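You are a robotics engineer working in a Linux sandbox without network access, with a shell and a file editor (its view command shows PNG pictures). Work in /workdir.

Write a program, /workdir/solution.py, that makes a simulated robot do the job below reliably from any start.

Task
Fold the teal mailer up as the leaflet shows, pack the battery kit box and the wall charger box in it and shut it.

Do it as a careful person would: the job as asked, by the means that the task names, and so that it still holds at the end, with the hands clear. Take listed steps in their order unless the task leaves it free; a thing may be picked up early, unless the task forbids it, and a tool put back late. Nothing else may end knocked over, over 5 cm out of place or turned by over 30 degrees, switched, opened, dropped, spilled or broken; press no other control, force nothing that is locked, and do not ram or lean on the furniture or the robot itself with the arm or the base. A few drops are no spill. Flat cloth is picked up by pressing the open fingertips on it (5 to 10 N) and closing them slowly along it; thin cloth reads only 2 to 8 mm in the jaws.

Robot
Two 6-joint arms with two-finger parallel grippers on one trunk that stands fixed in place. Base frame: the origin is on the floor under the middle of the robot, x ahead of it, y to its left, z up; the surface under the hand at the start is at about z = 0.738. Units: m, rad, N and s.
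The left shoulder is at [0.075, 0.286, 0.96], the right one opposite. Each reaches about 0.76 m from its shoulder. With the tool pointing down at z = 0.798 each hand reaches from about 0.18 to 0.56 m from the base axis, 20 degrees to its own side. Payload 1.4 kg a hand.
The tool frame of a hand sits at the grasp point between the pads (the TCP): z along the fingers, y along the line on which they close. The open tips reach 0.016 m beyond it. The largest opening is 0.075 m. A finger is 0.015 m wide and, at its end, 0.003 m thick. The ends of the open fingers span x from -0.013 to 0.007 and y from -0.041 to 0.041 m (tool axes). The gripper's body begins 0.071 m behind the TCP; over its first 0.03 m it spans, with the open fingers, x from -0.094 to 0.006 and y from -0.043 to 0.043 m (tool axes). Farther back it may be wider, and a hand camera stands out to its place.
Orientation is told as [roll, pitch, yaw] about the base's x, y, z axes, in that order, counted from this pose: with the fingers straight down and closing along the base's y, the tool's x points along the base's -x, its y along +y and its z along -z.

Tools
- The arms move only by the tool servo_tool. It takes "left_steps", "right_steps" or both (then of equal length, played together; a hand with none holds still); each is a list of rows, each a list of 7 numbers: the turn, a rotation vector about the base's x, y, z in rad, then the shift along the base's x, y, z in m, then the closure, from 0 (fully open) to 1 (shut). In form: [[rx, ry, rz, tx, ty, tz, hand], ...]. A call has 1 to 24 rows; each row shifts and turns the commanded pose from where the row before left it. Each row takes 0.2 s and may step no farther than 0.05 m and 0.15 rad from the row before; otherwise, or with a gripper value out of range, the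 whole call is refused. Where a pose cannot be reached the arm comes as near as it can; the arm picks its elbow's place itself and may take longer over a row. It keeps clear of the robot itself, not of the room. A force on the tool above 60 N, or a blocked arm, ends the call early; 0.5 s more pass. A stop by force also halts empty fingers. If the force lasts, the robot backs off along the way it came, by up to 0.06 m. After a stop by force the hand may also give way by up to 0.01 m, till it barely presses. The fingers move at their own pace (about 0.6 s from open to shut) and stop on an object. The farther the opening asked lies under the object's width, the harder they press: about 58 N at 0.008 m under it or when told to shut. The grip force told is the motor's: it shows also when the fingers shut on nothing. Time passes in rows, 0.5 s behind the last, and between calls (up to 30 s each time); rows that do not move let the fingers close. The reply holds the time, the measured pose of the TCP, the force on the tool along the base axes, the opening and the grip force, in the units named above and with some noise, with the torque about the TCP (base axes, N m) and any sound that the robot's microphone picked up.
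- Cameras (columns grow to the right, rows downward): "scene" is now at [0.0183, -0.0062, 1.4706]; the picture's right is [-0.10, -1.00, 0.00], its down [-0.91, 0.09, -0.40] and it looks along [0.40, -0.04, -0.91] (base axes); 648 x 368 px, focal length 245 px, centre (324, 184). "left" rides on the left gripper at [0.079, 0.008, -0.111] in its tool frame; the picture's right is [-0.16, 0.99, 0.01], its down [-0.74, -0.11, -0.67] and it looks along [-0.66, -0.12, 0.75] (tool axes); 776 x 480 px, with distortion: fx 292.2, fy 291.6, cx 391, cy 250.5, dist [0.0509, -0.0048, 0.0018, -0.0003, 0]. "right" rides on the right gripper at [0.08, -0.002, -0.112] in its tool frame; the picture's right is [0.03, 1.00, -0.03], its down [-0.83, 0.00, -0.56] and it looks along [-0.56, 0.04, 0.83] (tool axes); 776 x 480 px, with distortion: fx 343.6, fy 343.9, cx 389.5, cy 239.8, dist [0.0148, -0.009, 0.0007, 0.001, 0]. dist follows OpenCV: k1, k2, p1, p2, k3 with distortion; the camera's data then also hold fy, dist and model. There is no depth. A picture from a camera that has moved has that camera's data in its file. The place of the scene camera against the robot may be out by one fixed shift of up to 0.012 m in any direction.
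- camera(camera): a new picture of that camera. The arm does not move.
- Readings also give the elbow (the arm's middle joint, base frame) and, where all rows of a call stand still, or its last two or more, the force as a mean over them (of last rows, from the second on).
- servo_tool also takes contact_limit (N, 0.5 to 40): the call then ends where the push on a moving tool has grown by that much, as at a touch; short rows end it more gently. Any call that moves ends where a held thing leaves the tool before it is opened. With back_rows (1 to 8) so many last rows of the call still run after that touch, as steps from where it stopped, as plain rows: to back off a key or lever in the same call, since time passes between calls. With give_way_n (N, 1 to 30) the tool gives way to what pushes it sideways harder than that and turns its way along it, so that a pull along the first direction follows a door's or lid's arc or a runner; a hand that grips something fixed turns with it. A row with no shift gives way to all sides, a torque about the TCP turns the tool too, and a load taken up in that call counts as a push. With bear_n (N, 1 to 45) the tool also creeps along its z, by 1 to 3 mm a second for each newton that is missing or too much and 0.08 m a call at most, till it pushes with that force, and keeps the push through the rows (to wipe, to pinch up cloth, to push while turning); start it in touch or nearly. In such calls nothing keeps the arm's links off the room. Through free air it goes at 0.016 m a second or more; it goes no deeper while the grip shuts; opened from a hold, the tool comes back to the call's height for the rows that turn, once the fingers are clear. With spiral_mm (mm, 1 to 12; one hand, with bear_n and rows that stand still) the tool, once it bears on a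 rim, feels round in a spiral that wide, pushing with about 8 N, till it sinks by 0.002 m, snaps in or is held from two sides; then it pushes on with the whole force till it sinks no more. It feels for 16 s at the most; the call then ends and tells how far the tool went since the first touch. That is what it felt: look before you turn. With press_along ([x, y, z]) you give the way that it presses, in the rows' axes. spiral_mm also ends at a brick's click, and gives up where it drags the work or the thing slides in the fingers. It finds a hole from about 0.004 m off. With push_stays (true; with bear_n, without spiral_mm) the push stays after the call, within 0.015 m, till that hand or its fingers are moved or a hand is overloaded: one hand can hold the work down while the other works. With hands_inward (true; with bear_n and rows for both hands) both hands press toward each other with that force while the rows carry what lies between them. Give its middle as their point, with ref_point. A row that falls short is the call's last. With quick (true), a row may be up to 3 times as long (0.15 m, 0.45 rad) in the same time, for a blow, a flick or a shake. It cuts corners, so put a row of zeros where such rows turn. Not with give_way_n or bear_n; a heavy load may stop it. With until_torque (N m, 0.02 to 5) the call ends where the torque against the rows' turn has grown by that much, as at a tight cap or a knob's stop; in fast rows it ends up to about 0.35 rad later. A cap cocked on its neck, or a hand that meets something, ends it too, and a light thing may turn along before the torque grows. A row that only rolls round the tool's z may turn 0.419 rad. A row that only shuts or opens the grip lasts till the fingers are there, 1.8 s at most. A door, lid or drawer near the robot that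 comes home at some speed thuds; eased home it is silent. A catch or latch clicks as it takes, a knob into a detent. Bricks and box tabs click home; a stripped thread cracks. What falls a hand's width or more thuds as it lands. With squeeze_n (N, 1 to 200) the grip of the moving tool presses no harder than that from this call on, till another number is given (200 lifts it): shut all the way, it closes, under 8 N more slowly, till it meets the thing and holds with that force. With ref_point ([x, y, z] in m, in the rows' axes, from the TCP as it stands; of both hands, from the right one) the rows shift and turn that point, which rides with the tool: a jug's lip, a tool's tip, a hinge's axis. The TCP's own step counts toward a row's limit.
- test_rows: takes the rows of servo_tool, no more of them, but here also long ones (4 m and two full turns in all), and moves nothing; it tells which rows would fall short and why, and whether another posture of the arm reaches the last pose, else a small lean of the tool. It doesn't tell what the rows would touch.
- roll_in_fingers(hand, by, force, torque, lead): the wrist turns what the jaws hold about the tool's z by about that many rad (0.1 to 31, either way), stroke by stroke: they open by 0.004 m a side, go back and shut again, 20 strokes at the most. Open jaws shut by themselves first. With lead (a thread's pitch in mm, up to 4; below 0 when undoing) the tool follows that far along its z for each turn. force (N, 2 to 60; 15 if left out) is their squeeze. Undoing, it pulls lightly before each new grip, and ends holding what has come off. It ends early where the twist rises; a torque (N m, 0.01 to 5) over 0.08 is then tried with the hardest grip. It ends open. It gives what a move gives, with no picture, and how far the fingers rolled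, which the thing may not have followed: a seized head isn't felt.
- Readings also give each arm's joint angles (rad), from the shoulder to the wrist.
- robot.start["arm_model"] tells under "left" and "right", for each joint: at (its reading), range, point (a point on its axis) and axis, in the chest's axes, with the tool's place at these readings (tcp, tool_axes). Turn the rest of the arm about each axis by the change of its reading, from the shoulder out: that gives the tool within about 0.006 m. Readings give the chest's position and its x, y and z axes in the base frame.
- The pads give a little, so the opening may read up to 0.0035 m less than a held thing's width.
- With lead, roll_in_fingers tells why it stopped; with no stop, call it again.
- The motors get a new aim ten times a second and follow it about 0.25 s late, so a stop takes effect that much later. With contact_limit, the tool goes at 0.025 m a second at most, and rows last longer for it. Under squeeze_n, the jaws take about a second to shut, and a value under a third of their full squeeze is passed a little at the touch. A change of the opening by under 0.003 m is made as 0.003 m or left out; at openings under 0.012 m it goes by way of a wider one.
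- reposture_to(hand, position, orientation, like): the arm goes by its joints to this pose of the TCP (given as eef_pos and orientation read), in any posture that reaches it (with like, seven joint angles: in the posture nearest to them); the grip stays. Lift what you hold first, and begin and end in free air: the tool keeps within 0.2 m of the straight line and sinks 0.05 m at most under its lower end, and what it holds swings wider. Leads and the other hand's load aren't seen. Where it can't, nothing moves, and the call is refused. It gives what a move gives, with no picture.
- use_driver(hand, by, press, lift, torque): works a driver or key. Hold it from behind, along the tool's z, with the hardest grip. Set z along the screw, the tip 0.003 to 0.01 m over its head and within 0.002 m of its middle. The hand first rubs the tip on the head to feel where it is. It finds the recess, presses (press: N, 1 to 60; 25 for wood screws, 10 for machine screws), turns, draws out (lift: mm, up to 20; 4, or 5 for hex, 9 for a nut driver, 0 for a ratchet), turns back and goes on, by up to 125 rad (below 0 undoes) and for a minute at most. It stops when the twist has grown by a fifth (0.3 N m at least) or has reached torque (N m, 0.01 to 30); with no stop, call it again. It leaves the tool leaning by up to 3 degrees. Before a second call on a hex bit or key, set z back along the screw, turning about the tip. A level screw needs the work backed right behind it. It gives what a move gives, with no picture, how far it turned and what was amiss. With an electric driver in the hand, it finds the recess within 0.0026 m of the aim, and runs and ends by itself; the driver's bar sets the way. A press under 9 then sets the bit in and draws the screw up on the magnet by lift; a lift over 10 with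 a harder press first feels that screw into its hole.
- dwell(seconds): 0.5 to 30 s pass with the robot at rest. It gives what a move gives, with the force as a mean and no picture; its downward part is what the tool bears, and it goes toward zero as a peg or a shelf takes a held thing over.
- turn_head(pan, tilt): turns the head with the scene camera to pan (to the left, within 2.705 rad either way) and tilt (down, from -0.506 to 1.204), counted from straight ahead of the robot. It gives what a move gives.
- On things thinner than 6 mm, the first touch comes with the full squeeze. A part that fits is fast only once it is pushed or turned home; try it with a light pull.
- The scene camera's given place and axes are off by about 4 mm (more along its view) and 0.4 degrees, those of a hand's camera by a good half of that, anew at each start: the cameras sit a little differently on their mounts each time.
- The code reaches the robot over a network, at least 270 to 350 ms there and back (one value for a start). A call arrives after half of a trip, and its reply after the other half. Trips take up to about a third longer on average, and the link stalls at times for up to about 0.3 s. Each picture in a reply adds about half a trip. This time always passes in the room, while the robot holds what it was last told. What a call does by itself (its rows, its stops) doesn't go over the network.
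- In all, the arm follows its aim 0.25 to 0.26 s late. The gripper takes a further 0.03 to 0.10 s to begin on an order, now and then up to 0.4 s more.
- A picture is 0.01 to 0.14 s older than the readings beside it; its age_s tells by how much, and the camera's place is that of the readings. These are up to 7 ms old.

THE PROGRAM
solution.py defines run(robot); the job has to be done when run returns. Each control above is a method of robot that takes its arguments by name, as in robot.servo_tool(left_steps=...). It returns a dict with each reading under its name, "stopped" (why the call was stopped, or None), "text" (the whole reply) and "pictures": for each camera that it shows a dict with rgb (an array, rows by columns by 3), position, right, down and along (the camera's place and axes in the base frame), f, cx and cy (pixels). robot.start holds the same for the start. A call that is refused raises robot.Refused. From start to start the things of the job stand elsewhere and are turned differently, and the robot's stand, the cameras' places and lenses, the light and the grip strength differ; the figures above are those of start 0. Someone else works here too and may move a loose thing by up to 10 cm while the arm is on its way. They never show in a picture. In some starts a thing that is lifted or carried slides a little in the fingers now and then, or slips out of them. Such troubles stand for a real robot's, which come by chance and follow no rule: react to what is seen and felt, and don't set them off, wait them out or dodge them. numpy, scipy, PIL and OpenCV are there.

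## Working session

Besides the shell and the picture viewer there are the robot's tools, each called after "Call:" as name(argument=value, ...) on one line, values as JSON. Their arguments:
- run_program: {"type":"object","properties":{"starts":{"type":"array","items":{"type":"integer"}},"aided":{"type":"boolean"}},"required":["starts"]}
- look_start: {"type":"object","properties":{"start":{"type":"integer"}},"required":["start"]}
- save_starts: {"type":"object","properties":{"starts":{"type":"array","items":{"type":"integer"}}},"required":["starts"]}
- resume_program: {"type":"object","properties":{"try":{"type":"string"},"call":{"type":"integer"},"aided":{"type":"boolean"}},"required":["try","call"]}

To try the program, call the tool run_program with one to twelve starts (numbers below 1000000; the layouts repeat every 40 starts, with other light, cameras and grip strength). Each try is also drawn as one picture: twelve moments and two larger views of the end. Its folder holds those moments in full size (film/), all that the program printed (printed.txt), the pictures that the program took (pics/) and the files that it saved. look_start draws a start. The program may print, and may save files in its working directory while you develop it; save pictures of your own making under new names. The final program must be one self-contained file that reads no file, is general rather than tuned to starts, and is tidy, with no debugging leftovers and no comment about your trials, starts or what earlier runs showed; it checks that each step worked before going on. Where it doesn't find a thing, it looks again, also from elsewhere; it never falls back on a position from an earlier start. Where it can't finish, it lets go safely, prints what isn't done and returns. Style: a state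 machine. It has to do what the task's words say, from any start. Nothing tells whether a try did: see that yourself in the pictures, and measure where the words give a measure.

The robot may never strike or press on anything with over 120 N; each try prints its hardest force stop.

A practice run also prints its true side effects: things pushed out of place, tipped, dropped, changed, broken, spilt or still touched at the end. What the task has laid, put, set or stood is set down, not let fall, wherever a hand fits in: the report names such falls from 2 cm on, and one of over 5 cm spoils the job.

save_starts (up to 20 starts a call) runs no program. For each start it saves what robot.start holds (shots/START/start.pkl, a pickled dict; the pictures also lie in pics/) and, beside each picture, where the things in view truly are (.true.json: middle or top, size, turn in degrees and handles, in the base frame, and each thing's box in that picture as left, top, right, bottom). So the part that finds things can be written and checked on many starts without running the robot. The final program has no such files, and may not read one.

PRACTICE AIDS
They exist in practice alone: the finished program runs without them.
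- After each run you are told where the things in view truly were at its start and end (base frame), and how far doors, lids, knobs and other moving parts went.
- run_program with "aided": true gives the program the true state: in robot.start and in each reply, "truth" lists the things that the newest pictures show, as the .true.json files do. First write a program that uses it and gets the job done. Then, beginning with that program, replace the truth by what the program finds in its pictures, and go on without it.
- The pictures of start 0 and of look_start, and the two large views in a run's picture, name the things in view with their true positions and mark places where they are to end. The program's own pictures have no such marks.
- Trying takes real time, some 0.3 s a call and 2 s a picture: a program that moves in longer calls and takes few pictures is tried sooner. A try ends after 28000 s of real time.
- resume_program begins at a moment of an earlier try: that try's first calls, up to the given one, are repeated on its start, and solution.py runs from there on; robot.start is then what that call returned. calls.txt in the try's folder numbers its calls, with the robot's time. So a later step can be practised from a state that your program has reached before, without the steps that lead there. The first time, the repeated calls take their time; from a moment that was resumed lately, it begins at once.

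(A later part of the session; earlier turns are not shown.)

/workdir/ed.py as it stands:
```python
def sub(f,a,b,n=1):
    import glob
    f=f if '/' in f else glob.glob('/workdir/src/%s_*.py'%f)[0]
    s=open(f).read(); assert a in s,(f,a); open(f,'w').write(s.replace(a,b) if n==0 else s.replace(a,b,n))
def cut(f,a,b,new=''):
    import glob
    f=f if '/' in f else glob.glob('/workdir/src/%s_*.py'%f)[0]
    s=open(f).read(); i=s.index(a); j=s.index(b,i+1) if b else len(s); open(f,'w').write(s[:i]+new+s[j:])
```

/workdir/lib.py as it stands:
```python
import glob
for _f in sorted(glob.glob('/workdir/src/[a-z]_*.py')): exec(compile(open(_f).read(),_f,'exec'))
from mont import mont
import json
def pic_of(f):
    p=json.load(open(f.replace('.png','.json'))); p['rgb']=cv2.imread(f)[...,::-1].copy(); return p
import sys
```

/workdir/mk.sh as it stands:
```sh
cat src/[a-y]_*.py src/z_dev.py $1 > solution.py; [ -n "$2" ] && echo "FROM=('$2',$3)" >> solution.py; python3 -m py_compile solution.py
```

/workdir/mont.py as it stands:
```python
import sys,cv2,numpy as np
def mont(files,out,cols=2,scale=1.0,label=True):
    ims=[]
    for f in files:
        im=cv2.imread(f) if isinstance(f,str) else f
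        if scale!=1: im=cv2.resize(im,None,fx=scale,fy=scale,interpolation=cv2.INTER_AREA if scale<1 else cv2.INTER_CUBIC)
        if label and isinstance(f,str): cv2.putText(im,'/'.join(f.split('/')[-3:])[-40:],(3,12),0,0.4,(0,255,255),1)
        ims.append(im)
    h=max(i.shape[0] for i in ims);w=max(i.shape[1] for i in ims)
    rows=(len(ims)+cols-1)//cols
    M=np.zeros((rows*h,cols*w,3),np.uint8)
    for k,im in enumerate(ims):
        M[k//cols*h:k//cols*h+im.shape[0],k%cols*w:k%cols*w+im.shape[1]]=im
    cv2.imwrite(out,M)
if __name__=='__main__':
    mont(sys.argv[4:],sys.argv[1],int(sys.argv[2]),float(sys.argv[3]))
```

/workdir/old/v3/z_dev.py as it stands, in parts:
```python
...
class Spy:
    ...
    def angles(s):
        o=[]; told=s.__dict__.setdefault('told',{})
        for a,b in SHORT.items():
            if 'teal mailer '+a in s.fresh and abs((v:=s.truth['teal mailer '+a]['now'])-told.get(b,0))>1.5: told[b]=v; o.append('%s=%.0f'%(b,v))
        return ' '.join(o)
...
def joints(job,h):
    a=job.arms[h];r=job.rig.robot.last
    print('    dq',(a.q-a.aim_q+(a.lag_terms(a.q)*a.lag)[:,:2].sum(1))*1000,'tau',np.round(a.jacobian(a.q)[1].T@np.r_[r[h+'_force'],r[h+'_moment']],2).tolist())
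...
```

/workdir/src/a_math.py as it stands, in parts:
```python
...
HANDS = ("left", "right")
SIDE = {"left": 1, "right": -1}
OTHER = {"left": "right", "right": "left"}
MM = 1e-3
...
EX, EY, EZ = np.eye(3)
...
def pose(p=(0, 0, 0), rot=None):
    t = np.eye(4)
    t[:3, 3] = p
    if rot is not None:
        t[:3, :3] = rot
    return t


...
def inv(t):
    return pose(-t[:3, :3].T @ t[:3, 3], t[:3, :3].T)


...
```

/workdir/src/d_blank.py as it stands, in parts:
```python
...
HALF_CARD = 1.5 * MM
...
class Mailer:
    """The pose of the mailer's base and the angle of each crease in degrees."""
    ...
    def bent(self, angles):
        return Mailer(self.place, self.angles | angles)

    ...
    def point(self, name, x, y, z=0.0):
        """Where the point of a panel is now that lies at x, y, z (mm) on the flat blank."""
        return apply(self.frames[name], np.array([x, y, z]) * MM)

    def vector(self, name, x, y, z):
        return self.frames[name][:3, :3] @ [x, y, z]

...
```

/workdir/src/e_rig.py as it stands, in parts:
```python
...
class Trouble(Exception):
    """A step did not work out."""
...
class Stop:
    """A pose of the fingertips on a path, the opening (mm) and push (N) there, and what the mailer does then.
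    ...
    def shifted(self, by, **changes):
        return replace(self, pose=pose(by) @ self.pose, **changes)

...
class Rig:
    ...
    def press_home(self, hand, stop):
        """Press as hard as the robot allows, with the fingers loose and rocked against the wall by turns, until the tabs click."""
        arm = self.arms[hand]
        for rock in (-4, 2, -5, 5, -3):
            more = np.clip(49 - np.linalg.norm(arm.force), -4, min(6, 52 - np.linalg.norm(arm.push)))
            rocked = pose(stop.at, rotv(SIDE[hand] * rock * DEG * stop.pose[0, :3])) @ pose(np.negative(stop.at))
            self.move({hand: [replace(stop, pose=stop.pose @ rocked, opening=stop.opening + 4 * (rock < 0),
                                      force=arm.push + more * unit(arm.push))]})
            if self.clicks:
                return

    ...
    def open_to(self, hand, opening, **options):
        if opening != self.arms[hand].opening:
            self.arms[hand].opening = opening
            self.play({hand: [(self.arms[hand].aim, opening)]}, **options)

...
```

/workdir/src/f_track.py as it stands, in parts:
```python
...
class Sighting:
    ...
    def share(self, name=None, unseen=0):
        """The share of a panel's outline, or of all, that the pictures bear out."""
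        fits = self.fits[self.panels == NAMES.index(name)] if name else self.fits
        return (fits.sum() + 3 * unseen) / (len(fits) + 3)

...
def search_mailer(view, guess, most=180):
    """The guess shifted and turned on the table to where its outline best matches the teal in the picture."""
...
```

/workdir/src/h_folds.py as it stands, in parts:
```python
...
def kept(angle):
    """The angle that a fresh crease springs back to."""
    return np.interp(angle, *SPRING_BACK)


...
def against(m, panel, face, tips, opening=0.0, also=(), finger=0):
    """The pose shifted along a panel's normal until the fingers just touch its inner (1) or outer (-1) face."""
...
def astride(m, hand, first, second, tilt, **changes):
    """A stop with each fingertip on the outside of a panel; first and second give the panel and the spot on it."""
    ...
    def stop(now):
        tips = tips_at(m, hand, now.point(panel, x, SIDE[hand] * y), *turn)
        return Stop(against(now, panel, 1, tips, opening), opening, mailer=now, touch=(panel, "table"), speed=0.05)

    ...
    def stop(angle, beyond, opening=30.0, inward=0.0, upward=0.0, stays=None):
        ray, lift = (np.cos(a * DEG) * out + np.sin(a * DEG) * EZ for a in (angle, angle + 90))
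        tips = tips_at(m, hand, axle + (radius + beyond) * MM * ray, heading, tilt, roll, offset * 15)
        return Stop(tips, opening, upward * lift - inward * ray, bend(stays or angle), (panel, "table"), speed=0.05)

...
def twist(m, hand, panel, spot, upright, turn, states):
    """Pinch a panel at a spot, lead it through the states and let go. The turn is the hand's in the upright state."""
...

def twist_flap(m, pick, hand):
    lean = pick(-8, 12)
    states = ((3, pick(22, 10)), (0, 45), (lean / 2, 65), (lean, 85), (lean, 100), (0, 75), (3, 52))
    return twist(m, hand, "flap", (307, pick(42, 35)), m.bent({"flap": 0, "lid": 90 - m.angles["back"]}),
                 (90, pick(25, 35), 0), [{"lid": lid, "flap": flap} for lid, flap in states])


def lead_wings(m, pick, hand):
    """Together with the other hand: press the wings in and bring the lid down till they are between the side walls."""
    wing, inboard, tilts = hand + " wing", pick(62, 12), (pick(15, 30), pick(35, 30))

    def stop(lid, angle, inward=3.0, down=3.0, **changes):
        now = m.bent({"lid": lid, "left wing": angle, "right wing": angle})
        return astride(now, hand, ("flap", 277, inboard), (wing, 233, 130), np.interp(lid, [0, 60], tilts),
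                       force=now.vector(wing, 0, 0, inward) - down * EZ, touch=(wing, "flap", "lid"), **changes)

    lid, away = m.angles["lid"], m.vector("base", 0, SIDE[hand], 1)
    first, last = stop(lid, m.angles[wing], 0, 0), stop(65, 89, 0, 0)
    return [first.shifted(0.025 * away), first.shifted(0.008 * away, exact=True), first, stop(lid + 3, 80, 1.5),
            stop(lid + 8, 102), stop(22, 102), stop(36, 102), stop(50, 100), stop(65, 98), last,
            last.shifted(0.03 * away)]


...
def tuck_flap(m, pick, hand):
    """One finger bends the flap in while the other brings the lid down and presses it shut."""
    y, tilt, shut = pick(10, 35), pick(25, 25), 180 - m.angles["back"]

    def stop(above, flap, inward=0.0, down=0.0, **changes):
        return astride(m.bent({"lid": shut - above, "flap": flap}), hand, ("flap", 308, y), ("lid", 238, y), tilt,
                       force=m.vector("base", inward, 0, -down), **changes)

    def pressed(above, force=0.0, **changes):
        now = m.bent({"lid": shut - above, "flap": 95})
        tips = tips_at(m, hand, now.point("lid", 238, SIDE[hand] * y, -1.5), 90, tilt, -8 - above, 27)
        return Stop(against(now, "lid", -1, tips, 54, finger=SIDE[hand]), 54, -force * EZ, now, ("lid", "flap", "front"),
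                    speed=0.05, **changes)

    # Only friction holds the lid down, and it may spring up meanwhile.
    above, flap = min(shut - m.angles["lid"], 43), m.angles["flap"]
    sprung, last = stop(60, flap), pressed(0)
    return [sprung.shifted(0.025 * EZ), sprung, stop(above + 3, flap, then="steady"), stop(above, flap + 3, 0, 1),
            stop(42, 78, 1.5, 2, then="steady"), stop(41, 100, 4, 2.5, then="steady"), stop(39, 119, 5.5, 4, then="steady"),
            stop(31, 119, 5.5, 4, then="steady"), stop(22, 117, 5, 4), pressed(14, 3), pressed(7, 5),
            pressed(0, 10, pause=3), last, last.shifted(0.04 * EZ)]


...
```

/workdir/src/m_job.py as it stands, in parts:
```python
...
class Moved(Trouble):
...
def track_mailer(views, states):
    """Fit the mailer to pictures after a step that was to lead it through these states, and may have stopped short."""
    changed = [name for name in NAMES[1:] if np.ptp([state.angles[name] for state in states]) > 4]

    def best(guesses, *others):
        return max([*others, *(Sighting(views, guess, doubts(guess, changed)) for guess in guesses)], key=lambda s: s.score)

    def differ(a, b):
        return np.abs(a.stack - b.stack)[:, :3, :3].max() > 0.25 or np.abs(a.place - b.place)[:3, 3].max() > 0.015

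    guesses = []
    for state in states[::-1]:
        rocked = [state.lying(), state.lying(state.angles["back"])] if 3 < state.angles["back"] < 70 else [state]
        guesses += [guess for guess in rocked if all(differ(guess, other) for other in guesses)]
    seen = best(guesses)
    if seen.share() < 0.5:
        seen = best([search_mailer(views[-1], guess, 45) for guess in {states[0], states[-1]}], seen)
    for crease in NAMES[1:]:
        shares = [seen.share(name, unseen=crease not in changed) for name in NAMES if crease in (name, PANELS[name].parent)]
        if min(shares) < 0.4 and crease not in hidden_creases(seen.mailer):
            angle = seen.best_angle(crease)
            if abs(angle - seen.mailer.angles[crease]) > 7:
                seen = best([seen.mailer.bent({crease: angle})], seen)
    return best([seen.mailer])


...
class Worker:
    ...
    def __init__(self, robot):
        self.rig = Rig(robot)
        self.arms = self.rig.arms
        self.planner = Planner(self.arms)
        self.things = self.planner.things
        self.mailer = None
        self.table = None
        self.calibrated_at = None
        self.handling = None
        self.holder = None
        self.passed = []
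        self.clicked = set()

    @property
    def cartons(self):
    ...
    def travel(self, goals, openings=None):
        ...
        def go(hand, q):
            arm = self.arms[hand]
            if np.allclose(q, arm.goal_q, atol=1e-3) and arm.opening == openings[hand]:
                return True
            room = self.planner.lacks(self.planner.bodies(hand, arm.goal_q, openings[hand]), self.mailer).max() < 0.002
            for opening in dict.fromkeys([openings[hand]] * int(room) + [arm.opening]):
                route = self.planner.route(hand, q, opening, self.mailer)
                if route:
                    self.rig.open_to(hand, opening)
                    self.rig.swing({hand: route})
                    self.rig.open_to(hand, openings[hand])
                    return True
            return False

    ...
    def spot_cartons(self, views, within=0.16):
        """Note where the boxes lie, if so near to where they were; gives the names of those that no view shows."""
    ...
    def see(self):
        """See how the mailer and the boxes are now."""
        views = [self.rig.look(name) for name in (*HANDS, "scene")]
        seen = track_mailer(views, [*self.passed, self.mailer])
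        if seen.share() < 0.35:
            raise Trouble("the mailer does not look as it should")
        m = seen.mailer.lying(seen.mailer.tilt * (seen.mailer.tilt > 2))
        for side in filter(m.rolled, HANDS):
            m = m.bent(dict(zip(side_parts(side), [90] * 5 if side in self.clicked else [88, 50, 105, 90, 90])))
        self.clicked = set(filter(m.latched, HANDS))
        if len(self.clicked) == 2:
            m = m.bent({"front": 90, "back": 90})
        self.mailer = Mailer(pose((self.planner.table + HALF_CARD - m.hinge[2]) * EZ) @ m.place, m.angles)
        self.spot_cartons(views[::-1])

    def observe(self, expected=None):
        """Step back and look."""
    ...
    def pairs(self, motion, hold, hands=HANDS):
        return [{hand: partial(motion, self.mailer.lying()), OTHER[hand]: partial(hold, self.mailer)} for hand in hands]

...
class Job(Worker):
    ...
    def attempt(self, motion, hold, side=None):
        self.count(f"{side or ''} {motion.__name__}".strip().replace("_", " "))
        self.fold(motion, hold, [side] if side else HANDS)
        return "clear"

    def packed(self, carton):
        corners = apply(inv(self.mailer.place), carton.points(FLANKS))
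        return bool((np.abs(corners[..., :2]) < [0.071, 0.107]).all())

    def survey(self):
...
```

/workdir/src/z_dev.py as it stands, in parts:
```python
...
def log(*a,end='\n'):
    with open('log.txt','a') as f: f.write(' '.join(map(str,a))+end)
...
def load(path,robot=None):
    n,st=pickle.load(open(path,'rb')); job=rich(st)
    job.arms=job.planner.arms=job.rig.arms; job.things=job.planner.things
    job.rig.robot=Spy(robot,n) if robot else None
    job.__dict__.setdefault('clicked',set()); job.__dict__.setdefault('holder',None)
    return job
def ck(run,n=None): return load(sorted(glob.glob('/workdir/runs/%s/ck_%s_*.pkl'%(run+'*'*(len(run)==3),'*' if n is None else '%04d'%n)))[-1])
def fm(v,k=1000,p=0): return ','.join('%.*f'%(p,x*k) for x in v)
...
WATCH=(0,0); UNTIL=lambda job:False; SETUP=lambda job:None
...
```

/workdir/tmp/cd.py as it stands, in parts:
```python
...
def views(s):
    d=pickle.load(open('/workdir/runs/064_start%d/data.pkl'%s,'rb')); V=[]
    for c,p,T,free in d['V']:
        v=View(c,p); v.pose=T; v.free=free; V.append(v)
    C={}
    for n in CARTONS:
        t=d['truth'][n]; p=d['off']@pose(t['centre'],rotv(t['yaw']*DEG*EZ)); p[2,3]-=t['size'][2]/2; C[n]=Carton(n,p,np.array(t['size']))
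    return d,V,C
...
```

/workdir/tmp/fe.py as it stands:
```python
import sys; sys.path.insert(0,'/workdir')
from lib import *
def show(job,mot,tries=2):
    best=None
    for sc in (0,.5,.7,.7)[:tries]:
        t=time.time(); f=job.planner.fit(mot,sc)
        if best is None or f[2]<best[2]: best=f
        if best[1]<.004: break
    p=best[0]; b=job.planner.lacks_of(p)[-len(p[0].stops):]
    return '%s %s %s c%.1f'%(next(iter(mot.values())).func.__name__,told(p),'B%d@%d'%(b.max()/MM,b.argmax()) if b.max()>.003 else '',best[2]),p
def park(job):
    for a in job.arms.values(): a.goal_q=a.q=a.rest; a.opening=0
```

```bash
cd /workdir/tmp && cat > t1.py <<'E'
from fe import *
def tf(m,pick,hand,goal,least):
    lean = pick(least/2, abs(least/2))
    states = ((3, pick(22, 10)), (0, 45), (lean / 2, 75), (lean, 105), (lean, goal), (lean/2, goal-30), (0, kept(goal)))
    return twist(m, hand, "flap", (307, pick(50, 28)), m.bent({"flap": 0, "lid": 90 - m.angles["back"]}),
                 (90, pick(35, 35), 0), [{"lid": lid, "flap": flap} for lid, flap in states])
for n in (556,588):
  job=ck('088_start2',n); a=job.arms['right']
  if n==556: print(np.round(a.low,2).tolist(),np.round(a.high,2).tolist())
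  for goal,least in ((130,-20),(145,-20),(145,-35),(160,-35)):
    for h in HANDS:
        mot={h:partial(tf,job.mailer,goal=goal,least=least),OTHER[h]:partial(hold_wall,job.mailer)}
        s,p=show(job,mot); print(n,goal,least,s,np.round(p[0].joints[7],2).tolist())
E
python3 t1.py; grep -o "lid=-[0-9]*([-0-9]*)\|lid=-[0-9]*" ../runs/*/log.txt ../runs/*/printed.txt | head; grep -o "[A-Za-z]*=-[1-9][0-9]" ../runs/*/log.txt ../runs/*/printed.txt | cut -d: -f2 | sort | uniq -c | sort -k2 | tr '\n' ' '
```

```text
[-2.58, -1.54, 0.03, -1.54, 0.03, -2.06] [3.02, 2.06, 3.05, 1.54, 3.11, 2.06]
556 130 -20 tf l[-20,21,23,64]R30@7 M6@2 r[-30,42,27]  c22.9 [0.29, 0.89, 2.38, -1.98, 0.77, -1.76]
556 130 -20 tf r[-20,13,23,59]R23@7 M3@2 l[-27,43,28]  c17.0 [0.56, 0.91, 2.25, -1.85, 1.08, -1.76]
556 145 -20 tf l[-20,13,23,70]R37@7 M9@7 r[-30,42,25]  c33.3 [0.23, 1.08, 2.18, -2.13, 0.6, -1.86]
556 145 -20 tf r[-20,22,23,69]R27@7 M9@2 l[-30,42,27]  c25.7 [0.46, 1.07, 2.08, -1.92, 0.79, -1.92]
556 145 -35 tf l[-35,21,23,66]R26@7 M7@2 r[-30,42,25]  c24.0 [0.25, 0.98, 2.22, -1.91, 0.7, -1.75]
556 145 -35 tf r[-35,30,22,59]R21@7 M3@2 l[-29,42,27]  c17.5 [0.53, 1.0, 2.12, -1.81, 1.05, -1.75]
556 160 -35 tf l[-35,13,23,70]R34@7 M22@7 r[-31,42,25]  c38.3 [0.22, 1.17, 2.02, -2.06, 0.58, -1.84]
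556 160 -35 tf r[-35,21,25,69]R24@7 M23@7 l[-31,42,28]  c30.5 [0.42, 1.16, 1.93, -1.87, 0.75, -1.91]
588 130 -20 tf l[-20,30,22,64]R32@7 M6@7 r[-30,44,37]  c25.3 [0.29, 0.92, 2.38, -2.03, 0.76, -1.78]
588 130 -20 tf r[-20,27,23,59]R25@7 M3@2 l[-22,46,40]  c18.8 [0.56, 0.95, 2.25, -1.89, 1.08, -1.78]
588 145 -20 tf l[-20,28,25,69]R40@7 M20@7 r[-31,43,36]  c37.6 [0.23, 1.11, 2.17, -2.18, 0.6, -1.88]
588 145 -20 tf r[-19,29,25,69]R29@7 M20@7 l[-20,48,44]  c29.7 [0.45, 1.09, 2.07, -1.96, 0.77, -1.95]
588 145 -35 tf l[-35,27,22,62]R30@7 M18@7 r[-30,44,37]  c29.1 [0.28, 1.01, 2.24, -1.99, 0.79, -1.77]
588 145 -35 tf r[-35,22,61,68]R22@7 M16@7 l[-30,44,36]  c22.4 [0.36, 0.99, 2.15, -1.83, 0.73, -1.76]
588 160 -35 tf l[-35,29,23,69]R36@7 M22@7 r[-31,43,35]  c42.4 [0.22, 1.19, 2.01, -2.1, 0.6, -1.86]
588 160 -35 tf r[-35,31,23,68]R26@7 M20@7 l[-18,46,43]  c32.8 [0.43, 1.18, 1.91, -1.9, 0.77, -1.93]
../runs/069_start2/log.txt:lid=-0(15)
../runs/072_start2/log.txt:lid=-3(9)
../runs/079_start2/log.txt:lid=-1
../runs/081_start2/log.txt:lid=-0(3)
../runs/045_start35/printed.txt:lid=-2
../runs/057_start35/printed.txt:lid=-3
../runs/058_start35/printed.txt:lid=-3
../runs/059_start35/printed.txt:lid=-2
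../runs/060_start35/printed.txt:lid=-3
../runs/060_start35/printed.txt:lid=-1
      1 F=-10       1 lBE=-10       3 lBE=-11       4 lBE=-12       1 lBE=-13       3 lBE=-14       2 lBE=-15       8 lBE=-16       1 lBE=-28       1 lBE=-31      13 lFE=-12       1 lFE=-28       5 lFE=-36       1 lFE=-72       1 rBE=-10       2 rBE=-12       1 rBE=-13       1 rBE=-14       2 rBE=-16       1 rBE=-28       1 rBE=-31       4 rFE=-12       1 rFE=-28       1 rFE=-30       2 rFE=-36       1 rFE=-72 
```

```bash
cd /workdir && python3 - <<'E'
from ed import *
cut('h','def twist_flap','def lead_wings','''def twist_flap(m, pick, hand, goal=138):
    """Turn the flap as far as the wrist goes; from there the upper fingertip alone pushes it on."""
    lean, y = pick(-8, 12), pick(42, 35)
    states = (3, pick(22, 10)), (0, 45), (lean / 2, 65), (lean, 85), (lean, 100)
    *turned, last = twist(m, hand, "flap", (309, y), m.bent({"flap": 0, "lid": 90 - m.angles["back"]}),
                          (90, pick(25, 35), 0), [{"lid": lid, "flap": flap} for lid, flap in states])[:-2]

    def pushed(angle, force, opening=40, **changes):
        now = m.bent({"lid": lean, "flap": angle})
        tips = pose(now.point("flap", 309, SIDE[hand] * y, -1.5), last.pose[:3, :3]) @ pose([0, SIDE[hand] * -opening / 2 * MM, 0])
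        return Stop(against(now, "flap", -1, tips, opening, finger=SIDE[hand]), opening, now.vector("flap", 0.3 * force, 0, force),
                    now, ("flap",), speed=0.05, **changes)

    sprung = pushed(kept(goal), 0)
    return [*turned, replace(last, pause=0), pushed(102, 4, 16), pushed(108, 4), pushed(goal - 14, 4.5), pushed(goal, 5, exact=True),
            pushed(105, 1), sprung, sprung.shifted(-0.035 * last.pose[:3, 2])]


''')
sub('h','''astride(now, hand, ("flap", 277, inboard), (wing''','''astride(now, hand, ("lid", 254, inboard), (wing''')
E
cd tmp; cat > t1.py <<'E'
from fe import *
job=ck('088_start2',588)
for h in HANDS:
    s,p=show(job,job.pairs(twist_flap,hold_wall,[h])[0]); print(s)
B=inv(job.mailer.place)
for s in p[0].stops[6:]: print(fm((B@s.pose)[:3,3]),s.opening,np.round(B[:3,:3]@s.pose[:3,2],2).tolist())
job=ck('088_start2',604); m=job.mailer.bent({'flap':74})
s,p=show(job,{h:partial(lead_wings,m) for h in HANDS},4); print(s)
for s,q in zip(p[1].stops,p[1].joints): print(fm((B@s.pose)[:3,3]),round(s.opening),np.round(B[:3,:3]@s.pose[:3,2],2).tolist(),np.round(q,1).tolist())
job=ck('088_start2',622); job.mailer=job.mailer.bent({'flap':74})
for h in HANDS: print(show(job,job.pairs(tuck_flap,hold_rim,[h])[0])[0])
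E
python3 t1.py
```

```text
twist_flap l[-15,28,21,25]R11@11 r[-44,51,13]M19@1 B32@4 c47.1
twist_flap r[-15,43,22,19] l[-31,44,36]  c1.4
56,-43,209 0 [0.89, 0.32, -0.31]
54,-43,198 0 [0.94, 0.32, -0.07]
53,-43,190 16 [0.94, 0.32, -0.07]
52,-43,174 40 [0.94, 0.32, -0.07]
54,-43,162 40 [0.94, 0.32, -0.07]
58,-43,153 40 [0.94, 0.32, -0.07]
52,-43,176 40 [0.94, 0.32, -0.07]
62,-43,204 40 [0.94, 0.32, -0.07]
29,-54,207 40 [0.94, 0.32, -0.07]
lead_wings l[62,13,34] r[62,13,35]  c0.1
60,-114,202 66 [0.36, 0.19, -0.91] [0.4, 0.5, 1.3, 0.9, 1.5, 0.9]
60,-97,185 66 [0.36, 0.19, -0.91] [0.5, 0.5, 1.3, 0.8, 1.5, 1.0]
60,-89,177 66 [0.36, 0.19, -0.91] [0.5, 0.5, 1.3, 0.8, 1.6, 1.0]
50,-85,176 58 [0.45, 0.16, -0.88] [0.5, 0.4, 1.6, 0.6, 1.6, 1.2]
41,-81,174 50 [0.57, 0.15, -0.81] [0.6, 0.3, 1.8, 0.4, 1.7, 1.4]
19,-80,166 50 [0.66, 0.24, -0.71] [0.6, 0.1, 2.1, 0.1, 1.7, 1.4]
-4,-80,151 50 [0.7, 0.39, -0.6] [0.6, 0.1, 2.4, -0.3, 1.6, 1.2]
-22,-79,130 51 [0.64, 0.56, -0.53] [0.5, 0.1, 2.5, -0.6, 1.4, 1.1]
-35,-79,104 51 [0.47, 0.71, -0.51] [0.4, 0.3, 2.5, -0.6, 1.1, 0.8]
-35,-81,104 55 [0.49, 0.67, -0.56] [0.5, 0.2, 2.5, -0.6, 1.2, 0.8]
-35,-111,134 55 [0.49, 0.67, -0.56] [0.4, 0.1, 2.5, -0.4, 1.1, 0.8]
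tuck_flap l[-1,26] r[15,0,20,38]  c0.4
tuck_flap r[11,30] l[15,0,20,38]  c0.5
```

```bash
cd /workdir && python3 - <<'E'
from ed import *
sub('m','''        self.mailer = Mailer(pose((self.planner.table + HALF_CARD - m.hinge[2]) * EZ) @ m.place, m.angles)
        self.spot_cartons(views[::-1])
''','''        self.mailer = Mailer(pose((self.planner.table + HALF_CARD - m.hinge[2]) * EZ) @ m.place, m.angles)
        if not self.filled:
            self.spot_cartons(views[::-1])
''')
sub('m','''        self.clicked = set()
''','''        self.clicked = set()
        self.filled = False
''')
sub('m','''                return "clear"
        return "flaps"
''','''                return "clear"
        self.filled = True
        for carton in self.cartons:
            del self.things[carton.name]
        return "flaps"
''')
sub('z',"job.__dict__.setdefault('holder',None)","job.__dict__.setdefault('holder',None); job.__dict__.setdefault('filled',False)")
E
cat > exp/w1.py <<'E'
MOST=2; WATCH=(0,9999,'scene')
UNTIL=lambda job:job.tries['tuck flap']>=1
E
sh mk.sh exp/w1.py 088_start2 588
cat > lg.sh <<'E'
for d in "$@"; do for f in runs/$d*/log.txt; do echo "== $f"; sed 's/ [lr][TI]=[0-9()]*//g; s/  */ /g' $f | grep -v "true *$" | cut -c1-170; done; done
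E
```

```text
(no output)
```

Call:
resume_program(try="088_start2", call=588, aided=true)

```text
start 2: the program ran to its end; ended at 1441 s after 52 calls; force stops 0; side effects: none; picture: runs/091_start2/film.png
truly, at the start (base frame, m): teal mailer middle [0.398, 0.146, 0.751], turned -84.0 degrees; battery kit box middle [0.638, -0.102, 0.758], turned -115.0 degrees; teal mailer inside top [0.402, 0.147, 0.752], turned -84.0 degrees; wall charger box middle [0.327, -0.211, 0.763], turned 118.0 degrees; teal mailer front wall middle [0.298, 0.136, 0.751], turned to 0.0 degrees (shut 90.0, open 0.0); teal mailer left front ear middle [0.285, 0.27, 0.751], turned to -0.0 degrees (shut 90.0, open 0.0); teal mailer left outer wall middle [0.383, 0.288, 0.751], turned to 0.0 degrees (shut 90.0, open 0.0); teal mailer back wall middle [0.499, 0.156, 0.751], turned to -0.0 degrees (shut 90.0, open 0.0); teal mailer left wall top middle [0.38, 0.326, 0.751], turned to 0.0 degrees (shut 90.0, open 0.0); teal mailer left back ear middle [0.483, 0.291, 0.751], turned to 0.0 degrees (shut 90.0, open 0.0); teal mailer right front ear middle [0.313, 0.002, 0.751], turned to -0.0 degrees (shut 90.0, open 0.0); teal mailer left inner wall middle [0.376, 0.363, 0.751], turned to 0.0 degrees (shut 90.0, open 0.0); teal mailer right outer wall middle [0.413, 0.004, 0.751], turned to 0.0 degrees (shut 90.0, open 0.0); teal mailer right wall top middle [0.417, -0.034, 0.751], turned to 0.0 degrees (shut 90.0, open 0.0); teal mailer right back ear middle [0.511, 0.022, 0.751], turned to 0.0 degrees (shut 90.0, open 0.0); teal mailer lid middle [0.598, 0.167, 0.751], turned to -0.0 degrees (shut 90.0, open 0.0)
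truly, at the end (base frame, m): teal mailer middle [0.495, -0.101, 0.751], turned 169.0 degrees; battery kit box middle [0.523, -0.107, 0.761], turned 86.0 degrees; teal mailer inside top [0.494, -0.105, 0.752], turned 169.0 degrees; wall charger box middle [0.455, -0.095, 0.766], turned -97.0 degrees; teal mailer tuck flap middle [0.488, -0.136, 0.978], turned to -4.9 degrees (shut 90.0, open 0.0); teal mailer lid middle [0.485, -0.153, 0.883], turned to 11.1 degrees (shut 90.0, open 0.0); teal mailer right lid wing middle [0.375, -0.113, 0.881], turned to 46.6 degrees (shut 90.0, open 0.0); teal mailer right wall top middle [0.391, -0.082, 0.819], turned to 94.9 degrees (shut 90.0, open 0.0); teal mailer left lid wing middle [0.602, -0.156, 0.881], turned to 45.2 degrees (shut 90.0, open 0.0); teal mailer back wall middle [0.482, -0.166, 0.785], turned to 90.7 degrees (shut 90.0, open 0.0); teal mailer right inner wall middle [0.394, -0.082, 0.785], turned to 85.3 degrees (shut 90.0, open 0.0); teal mailer right outer wall middle [0.388, -0.081, 0.785], turned to 89.6 degrees (shut 90.0, open 0.0); teal mailer right front ear middle [0.398, -0.046, 0.784], turned to 89.6 degrees (shut 90.0, open 0.0); teal mailer left wall top middle [0.598, -0.12, 0.819], turned to 93.9 degrees (shut 90.0, open 0.0); teal mailer front wall middle [0.507, -0.035, 0.785], turned to 89.5 degrees (shut 90.0, open 0.0); teal mailer left inner wall middle [0.594, -0.12, 0.785], turned to 85.5 degrees (shut 90.0, open 0.0)
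truly, parts that move: teal mailer front wall turns from 90 (shut) to 0 (open) degrees: 0 at the start, 0 to 89.5 on the way, 89.5 at the end; teal mailer left front ear turns from 90 (shut) to 0 (open) degrees: -0 at the start, -0 to 89.9 on the way, 89.6 at the end; teal mailer left outer wall turns from 90 (shut) to 0 (open) degrees: 0 at the start, 0 to 90.3 on the way, 89.6 at the end; teal mailer back wall turns from 90 (shut) to 0 (open) degrees: -0 at the start, -0 to 91.2 on the way, 90.7 at the end; teal mailer left wall top turns from 90 (shut) to 0 (open) degrees: 0 at the start, 0 to 96.1 on the way, 93.9 at the end; teal mailer left back ear turns from 90 (shut) to 0 (open) degrees: 0 at the start, 0 to 89.9 on the way, 89.6 at the end; teal mailer right front ear turns from 90 (shut) to 0 (open) degrees: -0 at the start, -0 to 89.6 on the way, 89.6 at the end; teal mailer left inner wall turns from 90 (shut) to 0 (open) degrees: 0 at the start, 0 to 101.2 on the way, 85.5 at the end
```

```bash
cd /workdir && sh lg.sh 091; cat runs/091_start2/moves.txt | cut -c1-140
```

```text
== runs/091_start2/log.txt
resumed /workdir/runs/088_start2/ck_0588_.pkl
588 PLAN twist_flap r[-15,43,22,19] l[-31,44,36] 4s
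 598 true B=87 lid=-6 flap=146
 600 true lid=-1 flap=79
 602 true lid=-0 flap=79
 609 saw 0.64 @422,-31/-10.4 lid=9(6) flap=-10 1s
609 PLAN drag l[-30,45,38]M4@6 r[-43,41,30]M7@9 D7@3 3s
In state place: the mailer has been moved
 617 true lid=23 flap=-26 lW=45 rW=47
 620 true flap=-5 lW=45 rW=47
 623 saw 0.12 @434,-48/-10.7 lid=105(11) flap=75(-5) lW=52(45) rW=66(47) 1s
 630 saw 0.21 @471,-60/-10.1 lid=52(11) flap=136(-5) lW=132(45) rW=129(47) 1s
In state recover: the mailer does not look as it should
 635 saw 0.21 @471,-60/-9.9 lid=52(11) flap=136(-5) lW=132(45) rW=129(47) 1s
 640 saw 0.23 @471,-59/-8.2 lid=45(11) flap=75(-5) lW=129(45) rW=127(47) 1s
In state recover: the mailer does not look as it should
END recover 640 real 151 cpu 17
592 |l -35,103,42 e-4.1,-2.6,-1.5 F3,-0,14 p0,0,-12 w9.0 q2.40
597 |l -35,102,42 e-4.0,-3.0,-1.5 F0,-1,16 p-1,0,-12 w9.0 q2.40 |r 58,-40,147 e-0.2,2.6,-6.0 F-2,-2,6 p2,-0,-5 w40.0 q2.25
599 |l -35,102,42 e-4.0,-2.6,-1.6 F-0,1,17 p0,0,-12 w9.0 q2.40 |r 29,-52,205 e-0.4,2.3,-1.3 F2,2,-2 p0,0,0 w39.8 q2.38
601 |l -31,104,96 e0.2,-0.7,2.1 F-1,1,-2 p0,0,0 w32.0 q2.31
616 |l -81,101,199 e2.5,-2.8,2.1 F1,-0,-3 p0,0,0 w44.0 q2.05
619 |r -57,-83,237 e-3.2,1.2,2.2 F2,-1,-2 p0,0,0 w58.3 q1.98
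```

```bash
cd /workdir && grep -n "servo_tool" runs/091_start2/calls.txt | awk -F'[: ]+' '$2>=602 && $2<=606' | cut -c1-150; python3 - <<'E'
from ed import *
sub('h','''    def pushed(angle, force, opening=40, **changes):
        now = m.bent({"lid": lean, "flap": angle})''','''    def pushed(angle, force, opening=40, lid=lean, **changes):
        now = m.bent({"lid": lid, "flap": angle})''')
sub('h','sprung = pushed(kept(goal), 0)','sprung = pushed(kept(goal), 0, lid=2)')
sub('h','pushed(105, 1), sprung, sprung.shifted(-0.035 * last.pose[:3, 2])]','pushed(105, 1, lid=lean / 2), sprung, sprung.shifted(-0.045 * last.pose[:3, 2])]')
sub('m','''                    self.rig.open_to(hand, opening)
''','''                    self.rig.open_to(hand, opening)
                    if not opening and not arm.cargo and arm.width > 0.0012:
                        raise Trouble("the fingers have caught something")
''')
E
sh mk.sh exp/w1.py 088_start2 588; grep -h -o "w0\.[0-9]\|w1\.[0-9]" runs/0[789]*/moves.txt | sort | uniq -c | tr '\n' ' '; sed -n '/^def search_mailer/,/^$/p' src/f_track.py
```

```text
603:603 1374.5 s servo_tool
604:604 1378.7 s servo_tool
605:605 1380.3 s servo_tool
606:606 1384.6 s servo_tool
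    550 w0.0 def search_mailer(view, guess, most=180):
    """The guess shifted and turned on the table to where its outline best matches the teal in the picture."""
    half, z = 72, guess.place[2, 3]
    teal = (view.from_above(view.teal, z) > 0.15).astype(np.float32)
```

Call:
resume_program(try="088_start2", call=588, aided=true)

```text
start 2: the program ran to its end; ended at 1497 s after 85 calls; force stops 0; side effects: none; picture: runs/092_start2/film.png
truly, at the start (base frame, m): teal mailer middle [0.398, 0.146, 0.751], turned -84.0 degrees; battery kit box middle [0.638, -0.102, 0.758], turned -115.0 degrees; teal mailer inside top [0.402, 0.147, 0.752], turned -84.0 degrees; wall charger box middle [0.327, -0.211, 0.763], turned 118.0 degrees; teal mailer front wall middle [0.298, 0.136, 0.751], turned to 0.0 degrees (shut 90.0, open 0.0); teal mailer left front ear middle [0.285, 0.27, 0.751], turned to -0.0 degrees (shut 90.0, open 0.0); teal mailer left outer wall middle [0.383, 0.288, 0.751], turned to 0.0 degrees (shut 90.0, open 0.0); teal mailer back wall middle [0.499, 0.156, 0.751], turned to -0.0 degrees (shut 90.0, open 0.0); teal mailer left wall top middle [0.38, 0.326, 0.751], turned to 0.0 degrees (shut 90.0, open 0.0); teal mailer left back ear middle [0.483, 0.291, 0.751], turned to 0.0 degrees (shut 90.0, open 0.0); teal mailer right front ear middle [0.313, 0.002, 0.751], turned to -0.0 degrees (shut 90.0, open 0.0); teal mailer left inner wall middle [0.376, 0.363, 0.751], turned to 0.0 degrees (shut 90.0, open 0.0); teal mailer right outer wall middle [0.413, 0.004, 0.751], turned to 0.0 degrees (shut 90.0, open 0.0); teal mailer right wall top middle [0.417, -0.034, 0.751], turned to 0.0 degrees (shut 90.0, open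 0.0); teal mailer right back ear middle [0.511, 0.022, 0.751], turned to 0.0 degrees (shut 90.0, open 0.0); teal mailer lid middle [0.598, 0.167, 0.751], turned to -0.0 degrees (shut 90.0, open 0.0)
truly, at the end (base frame, m): teal mailer left wall top middle [0.406, 0.155, 0.82], turned to 79.1 degrees (shut 90.0, open 0.0); teal mailer right wall top middle [0.411, -0.056, 0.82], turned to 92.9 degrees (shut 90.0, open 0.0); teal mailer left lid wing middle [0.406, 0.147, 0.791], turned to 88.1 degrees (shut 90.0, open 0.0); teal mailer right lid wing middle [0.411, -0.048, 0.791], turned to 89.1 degrees (shut 90.0, open 0.0); teal mailer left inner wall middle [0.406, 0.151, 0.787], turned to 101.1 degrees (shut 90.0, open 0.0); teal mailer left outer wall middle [0.406, 0.158, 0.785], turned to 89.7 degrees (shut 90.0, open 0.0); teal mailer right outer wall middle [0.412, -0.059, 0.785], turned to 89.6 degrees (shut 90.0, open 0.0); teal mailer right inner wall middle [0.411, -0.052, 0.785], turned to 86.5 degrees (shut 90.0, open 0.0); teal mailer lid middle [0.409, 0.05, 0.817], turned to 90.9 degrees (shut 90.0, open 0.0); teal mailer back wall middle [0.475, 0.051, 0.785], turned to 91.1 degrees (shut 90.0, open 0.0); teal mailer front wall middle [0.342, 0.048, 0.785], turned to 89.2 degrees (shut 90.0, open 0.0); teal mailer tuck flap middle [0.345, 0.048, 0.784], turned to 88.8 degrees (shut 90.0, open 0.0); earpiece middle [0.546, -0.33, 0.767], turned -92.0 degrees; logic board middle [0.611, -0.323, 0.767], turned -92.0 degrees; vibration motor middle [0.544, -0.377, 0.767], turned -92.0 degrees; charging port board middle [0.61, -0.369, 0.767], turned -92.0 degrees
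truly, parts that move: teal mailer front wall turns from 90 (shut) to 0 (open) degrees: 0 at the start, 0 to 89.5 on the way, 89.2 at the end; teal mailer left front ear turns from 90 (shut) to 0 (open) degrees: -0 at the start, -0 to 89.9 on the way, 89.6 at the end; teal mailer left outer wall turns from 90 (shut) to 0 (open) degrees: 0 at the start, 0 to 90.3 on the way, 89.7 at the end; teal mailer back wall turns from 90 (shut) to 0 (open) degrees: -0 at the start, -0 to 91.1 on the way, 91.1 at the end; teal mailer left wall top turns from 90 (shut) to 0 (open) degrees: 0 at the start, 0 to 79.8 on the way, 79.1 at the end; teal mailer left back ear turns from 90 (shut) to 0 (open) degrees: 0 at the start, 0 to 89.9 on the way, 89.6 at the end; teal mailer right front ear turns from 90 (shut) to 0 (open) degrees: -0 at the start, -0 to 89.6 on the way, 89.6 at the end; teal mailer left inner wall turns from 90 (shut) to 0 (open) degrees: 0 at the start, 0 to 101.2 on the way, 101.1 at the end
```

```bash
cd /workdir && sh lg.sh 092; awk '$1>603' runs/092_start2/moves.txt | cut -c1-140
```

```text
== runs/092_start2/log.txt
resumed /workdir/runs/088_start2/ck_0588_.pkl
588 PLAN twist_flap r[-15,39,23,20] l[-29,45,37] 3s
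 598 true B=87 lid=-6 flap=144
 600 true flap=78
 602 true flap=76
 610 saw 0.72 flap=79 1s
610 PLAN lead_wings l[62,12,34] r[62,12,35] 0s
 623 true lW=88 rW=88
 630 saw 0.76 @419,45/1.3 lid=33 lW=88 rW=85 1s
630 PLAN tuck_flap r[10,26] l[15,0,20,38] 0s
 643 true lid=43 rW=88
 647 true lid=46 flap=85 rW=88
 649 true lid=48 flap=117 rW=88
 654 true lid=55 flap=117 rW=88
 659 true lid=57 flap=125 rW=88
 665 true lid=91 flap=89 rW=89
 667 true lid=91 flap=89 rW=89
 673 saw 0.81 lid=93 flap=95(89) 1s
END clear 673 real 192 cpu 12
616 |l 62,100,188 e1.4,2.3,3.3 F-0,0,3 p0,0,0 w65.8 q1.47 |r 63,-99,186 e1.9,-1.1,1.0 F0,-1,1 p0,0,0 w65.8 q1.28
622 |l -39,108,131 e-2.2,-3.4,-2.9 F1,-0,-2 p0,0,0 w55.0 q2.50 |r -35,-110,135 e1.5,1.8,1.3 F-0,1,-2 p0,0,0 w55.0 q2.46
633 |l 14,104,80 e-1.5,-0.4,-0.5 F-1,1,2 p0,0,0 w0.0 q2.21
638 |l 15,102,74 e0.1,-0.9,1.6 F1,2,20 p0,0,-16 w0.0 q2.22
642 |l 16,102,74 e0.6,-0.9,1.8 F1,1,18 p0,0,-16 w0.0 q2.22 |r -35,-13,145 e-2.1,-2.2,0.6 F3,2,1 p0,0,0 w57.3 q1.46
646 |l 14,102,73 e-0.9,-1.0,1.0 F1,2,19 p-1,-0,-16 w0.0 q2.22 |r -36,-10,138 e0.7,-0.1,-0.6 F-2,-1,2 p1,0,-2 w57.3 q1.61
648 |l 14,101,73 e-0.9,-1.2,0.8 F4,1,18 p-2,-0,-16 w0.0 q2.22 |r -23,-12,131 e10.5,-1.7,0.9 F1,1,2 p4,0,-2 w48.5 q1.90
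653 |l 14,101,73 e-0.7,-1.4,0.9 F3,1,18 p-3,0,-16 w0.0 q2.22 |r -34,-12,117 e-5.4,-1.3,-6.1 F-1,2,2 p6,-0,-4 w41.8 q2.15
658 |l 14,101,73 e-0.7,-1.5,1.0 F4,1,18 p-3,0,-16 w0.0 q2.22 |r -32,-11,113 e3.0,-1.1,3.6 F-2,-1,4 p6,-0,-4 w39.0 q2.27
664 |l 16,101,74 e0.7,-1.4,1.8 F-1,2,18 p0,0,-16 w0.0 q2.22 |r -70,-1,119 e-7.7,9.6,9.7 F-0,-1,-2 p0,0,0 w55.0 q1.79
666 |l 17,128,98 e1.9,0.1,0.7 F0,-1,-2 p0,0,0 w0.0 q2.18
```

```bash
cd /workdir && python3 mont.py tmp/m.png 2 0.8 $(ls runs/092_start2/pics/*left.png | tail -1) $(ls runs/092_start2/pics/*right.png | tail -1)
```

```text
(no output)
```

View /workdir/tmp/m.png

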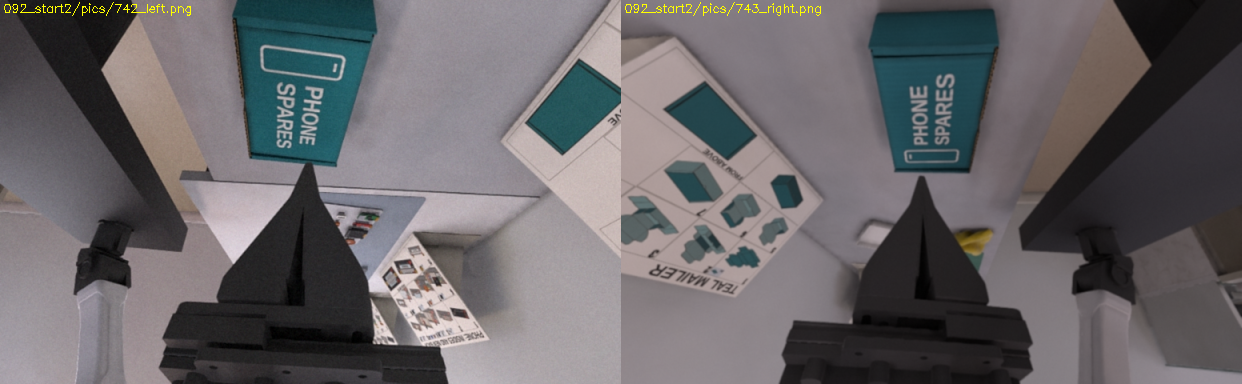

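```bash
cd /workdir && python3 - <<'E'
from ed import *
sub('h','''            stop(42, 78, 1.5, 2, then="steady"), stop(41, 100, 4, 2.5, then="steady"), stop(39, 119, 5.5, 4, then="steady"),
            stop(31, 119, 5.5, 4, then="steady"), stop(22, 117, 5, 4), pressed(14, 3), pressed(7, 5),
''','''            stop(41, 100, 2, 2), stop(39, 119, 4, 3, then="steady"), stop(31, 119, 4, 3.5, then="steady"),
            stop(22, 117, 4, 3.5), pressed(14, 3), pressed(7, 5),
''')
sub('e','''            if self.clicks:
                return''','''            if self.clicks and rock > 0:
                return''')
sub('m','''    if seen.share() < 0.5:
        seen = best([search_mailer(views[-1], guess, 45) for guess in {states[0], states[-1]}], seen)''','''    for share, turn in ((0.5, 45), (0.35, 180)):
        if seen.share() < share:
            seen = best([search_mailer(views[-1], guess, turn) for guess in {states[0], states[-1]}], seen)''')
E
echo "MOST=3" > exp/f0.py; sh mk.sh exp/f0.py
```

```text
(no output)
```

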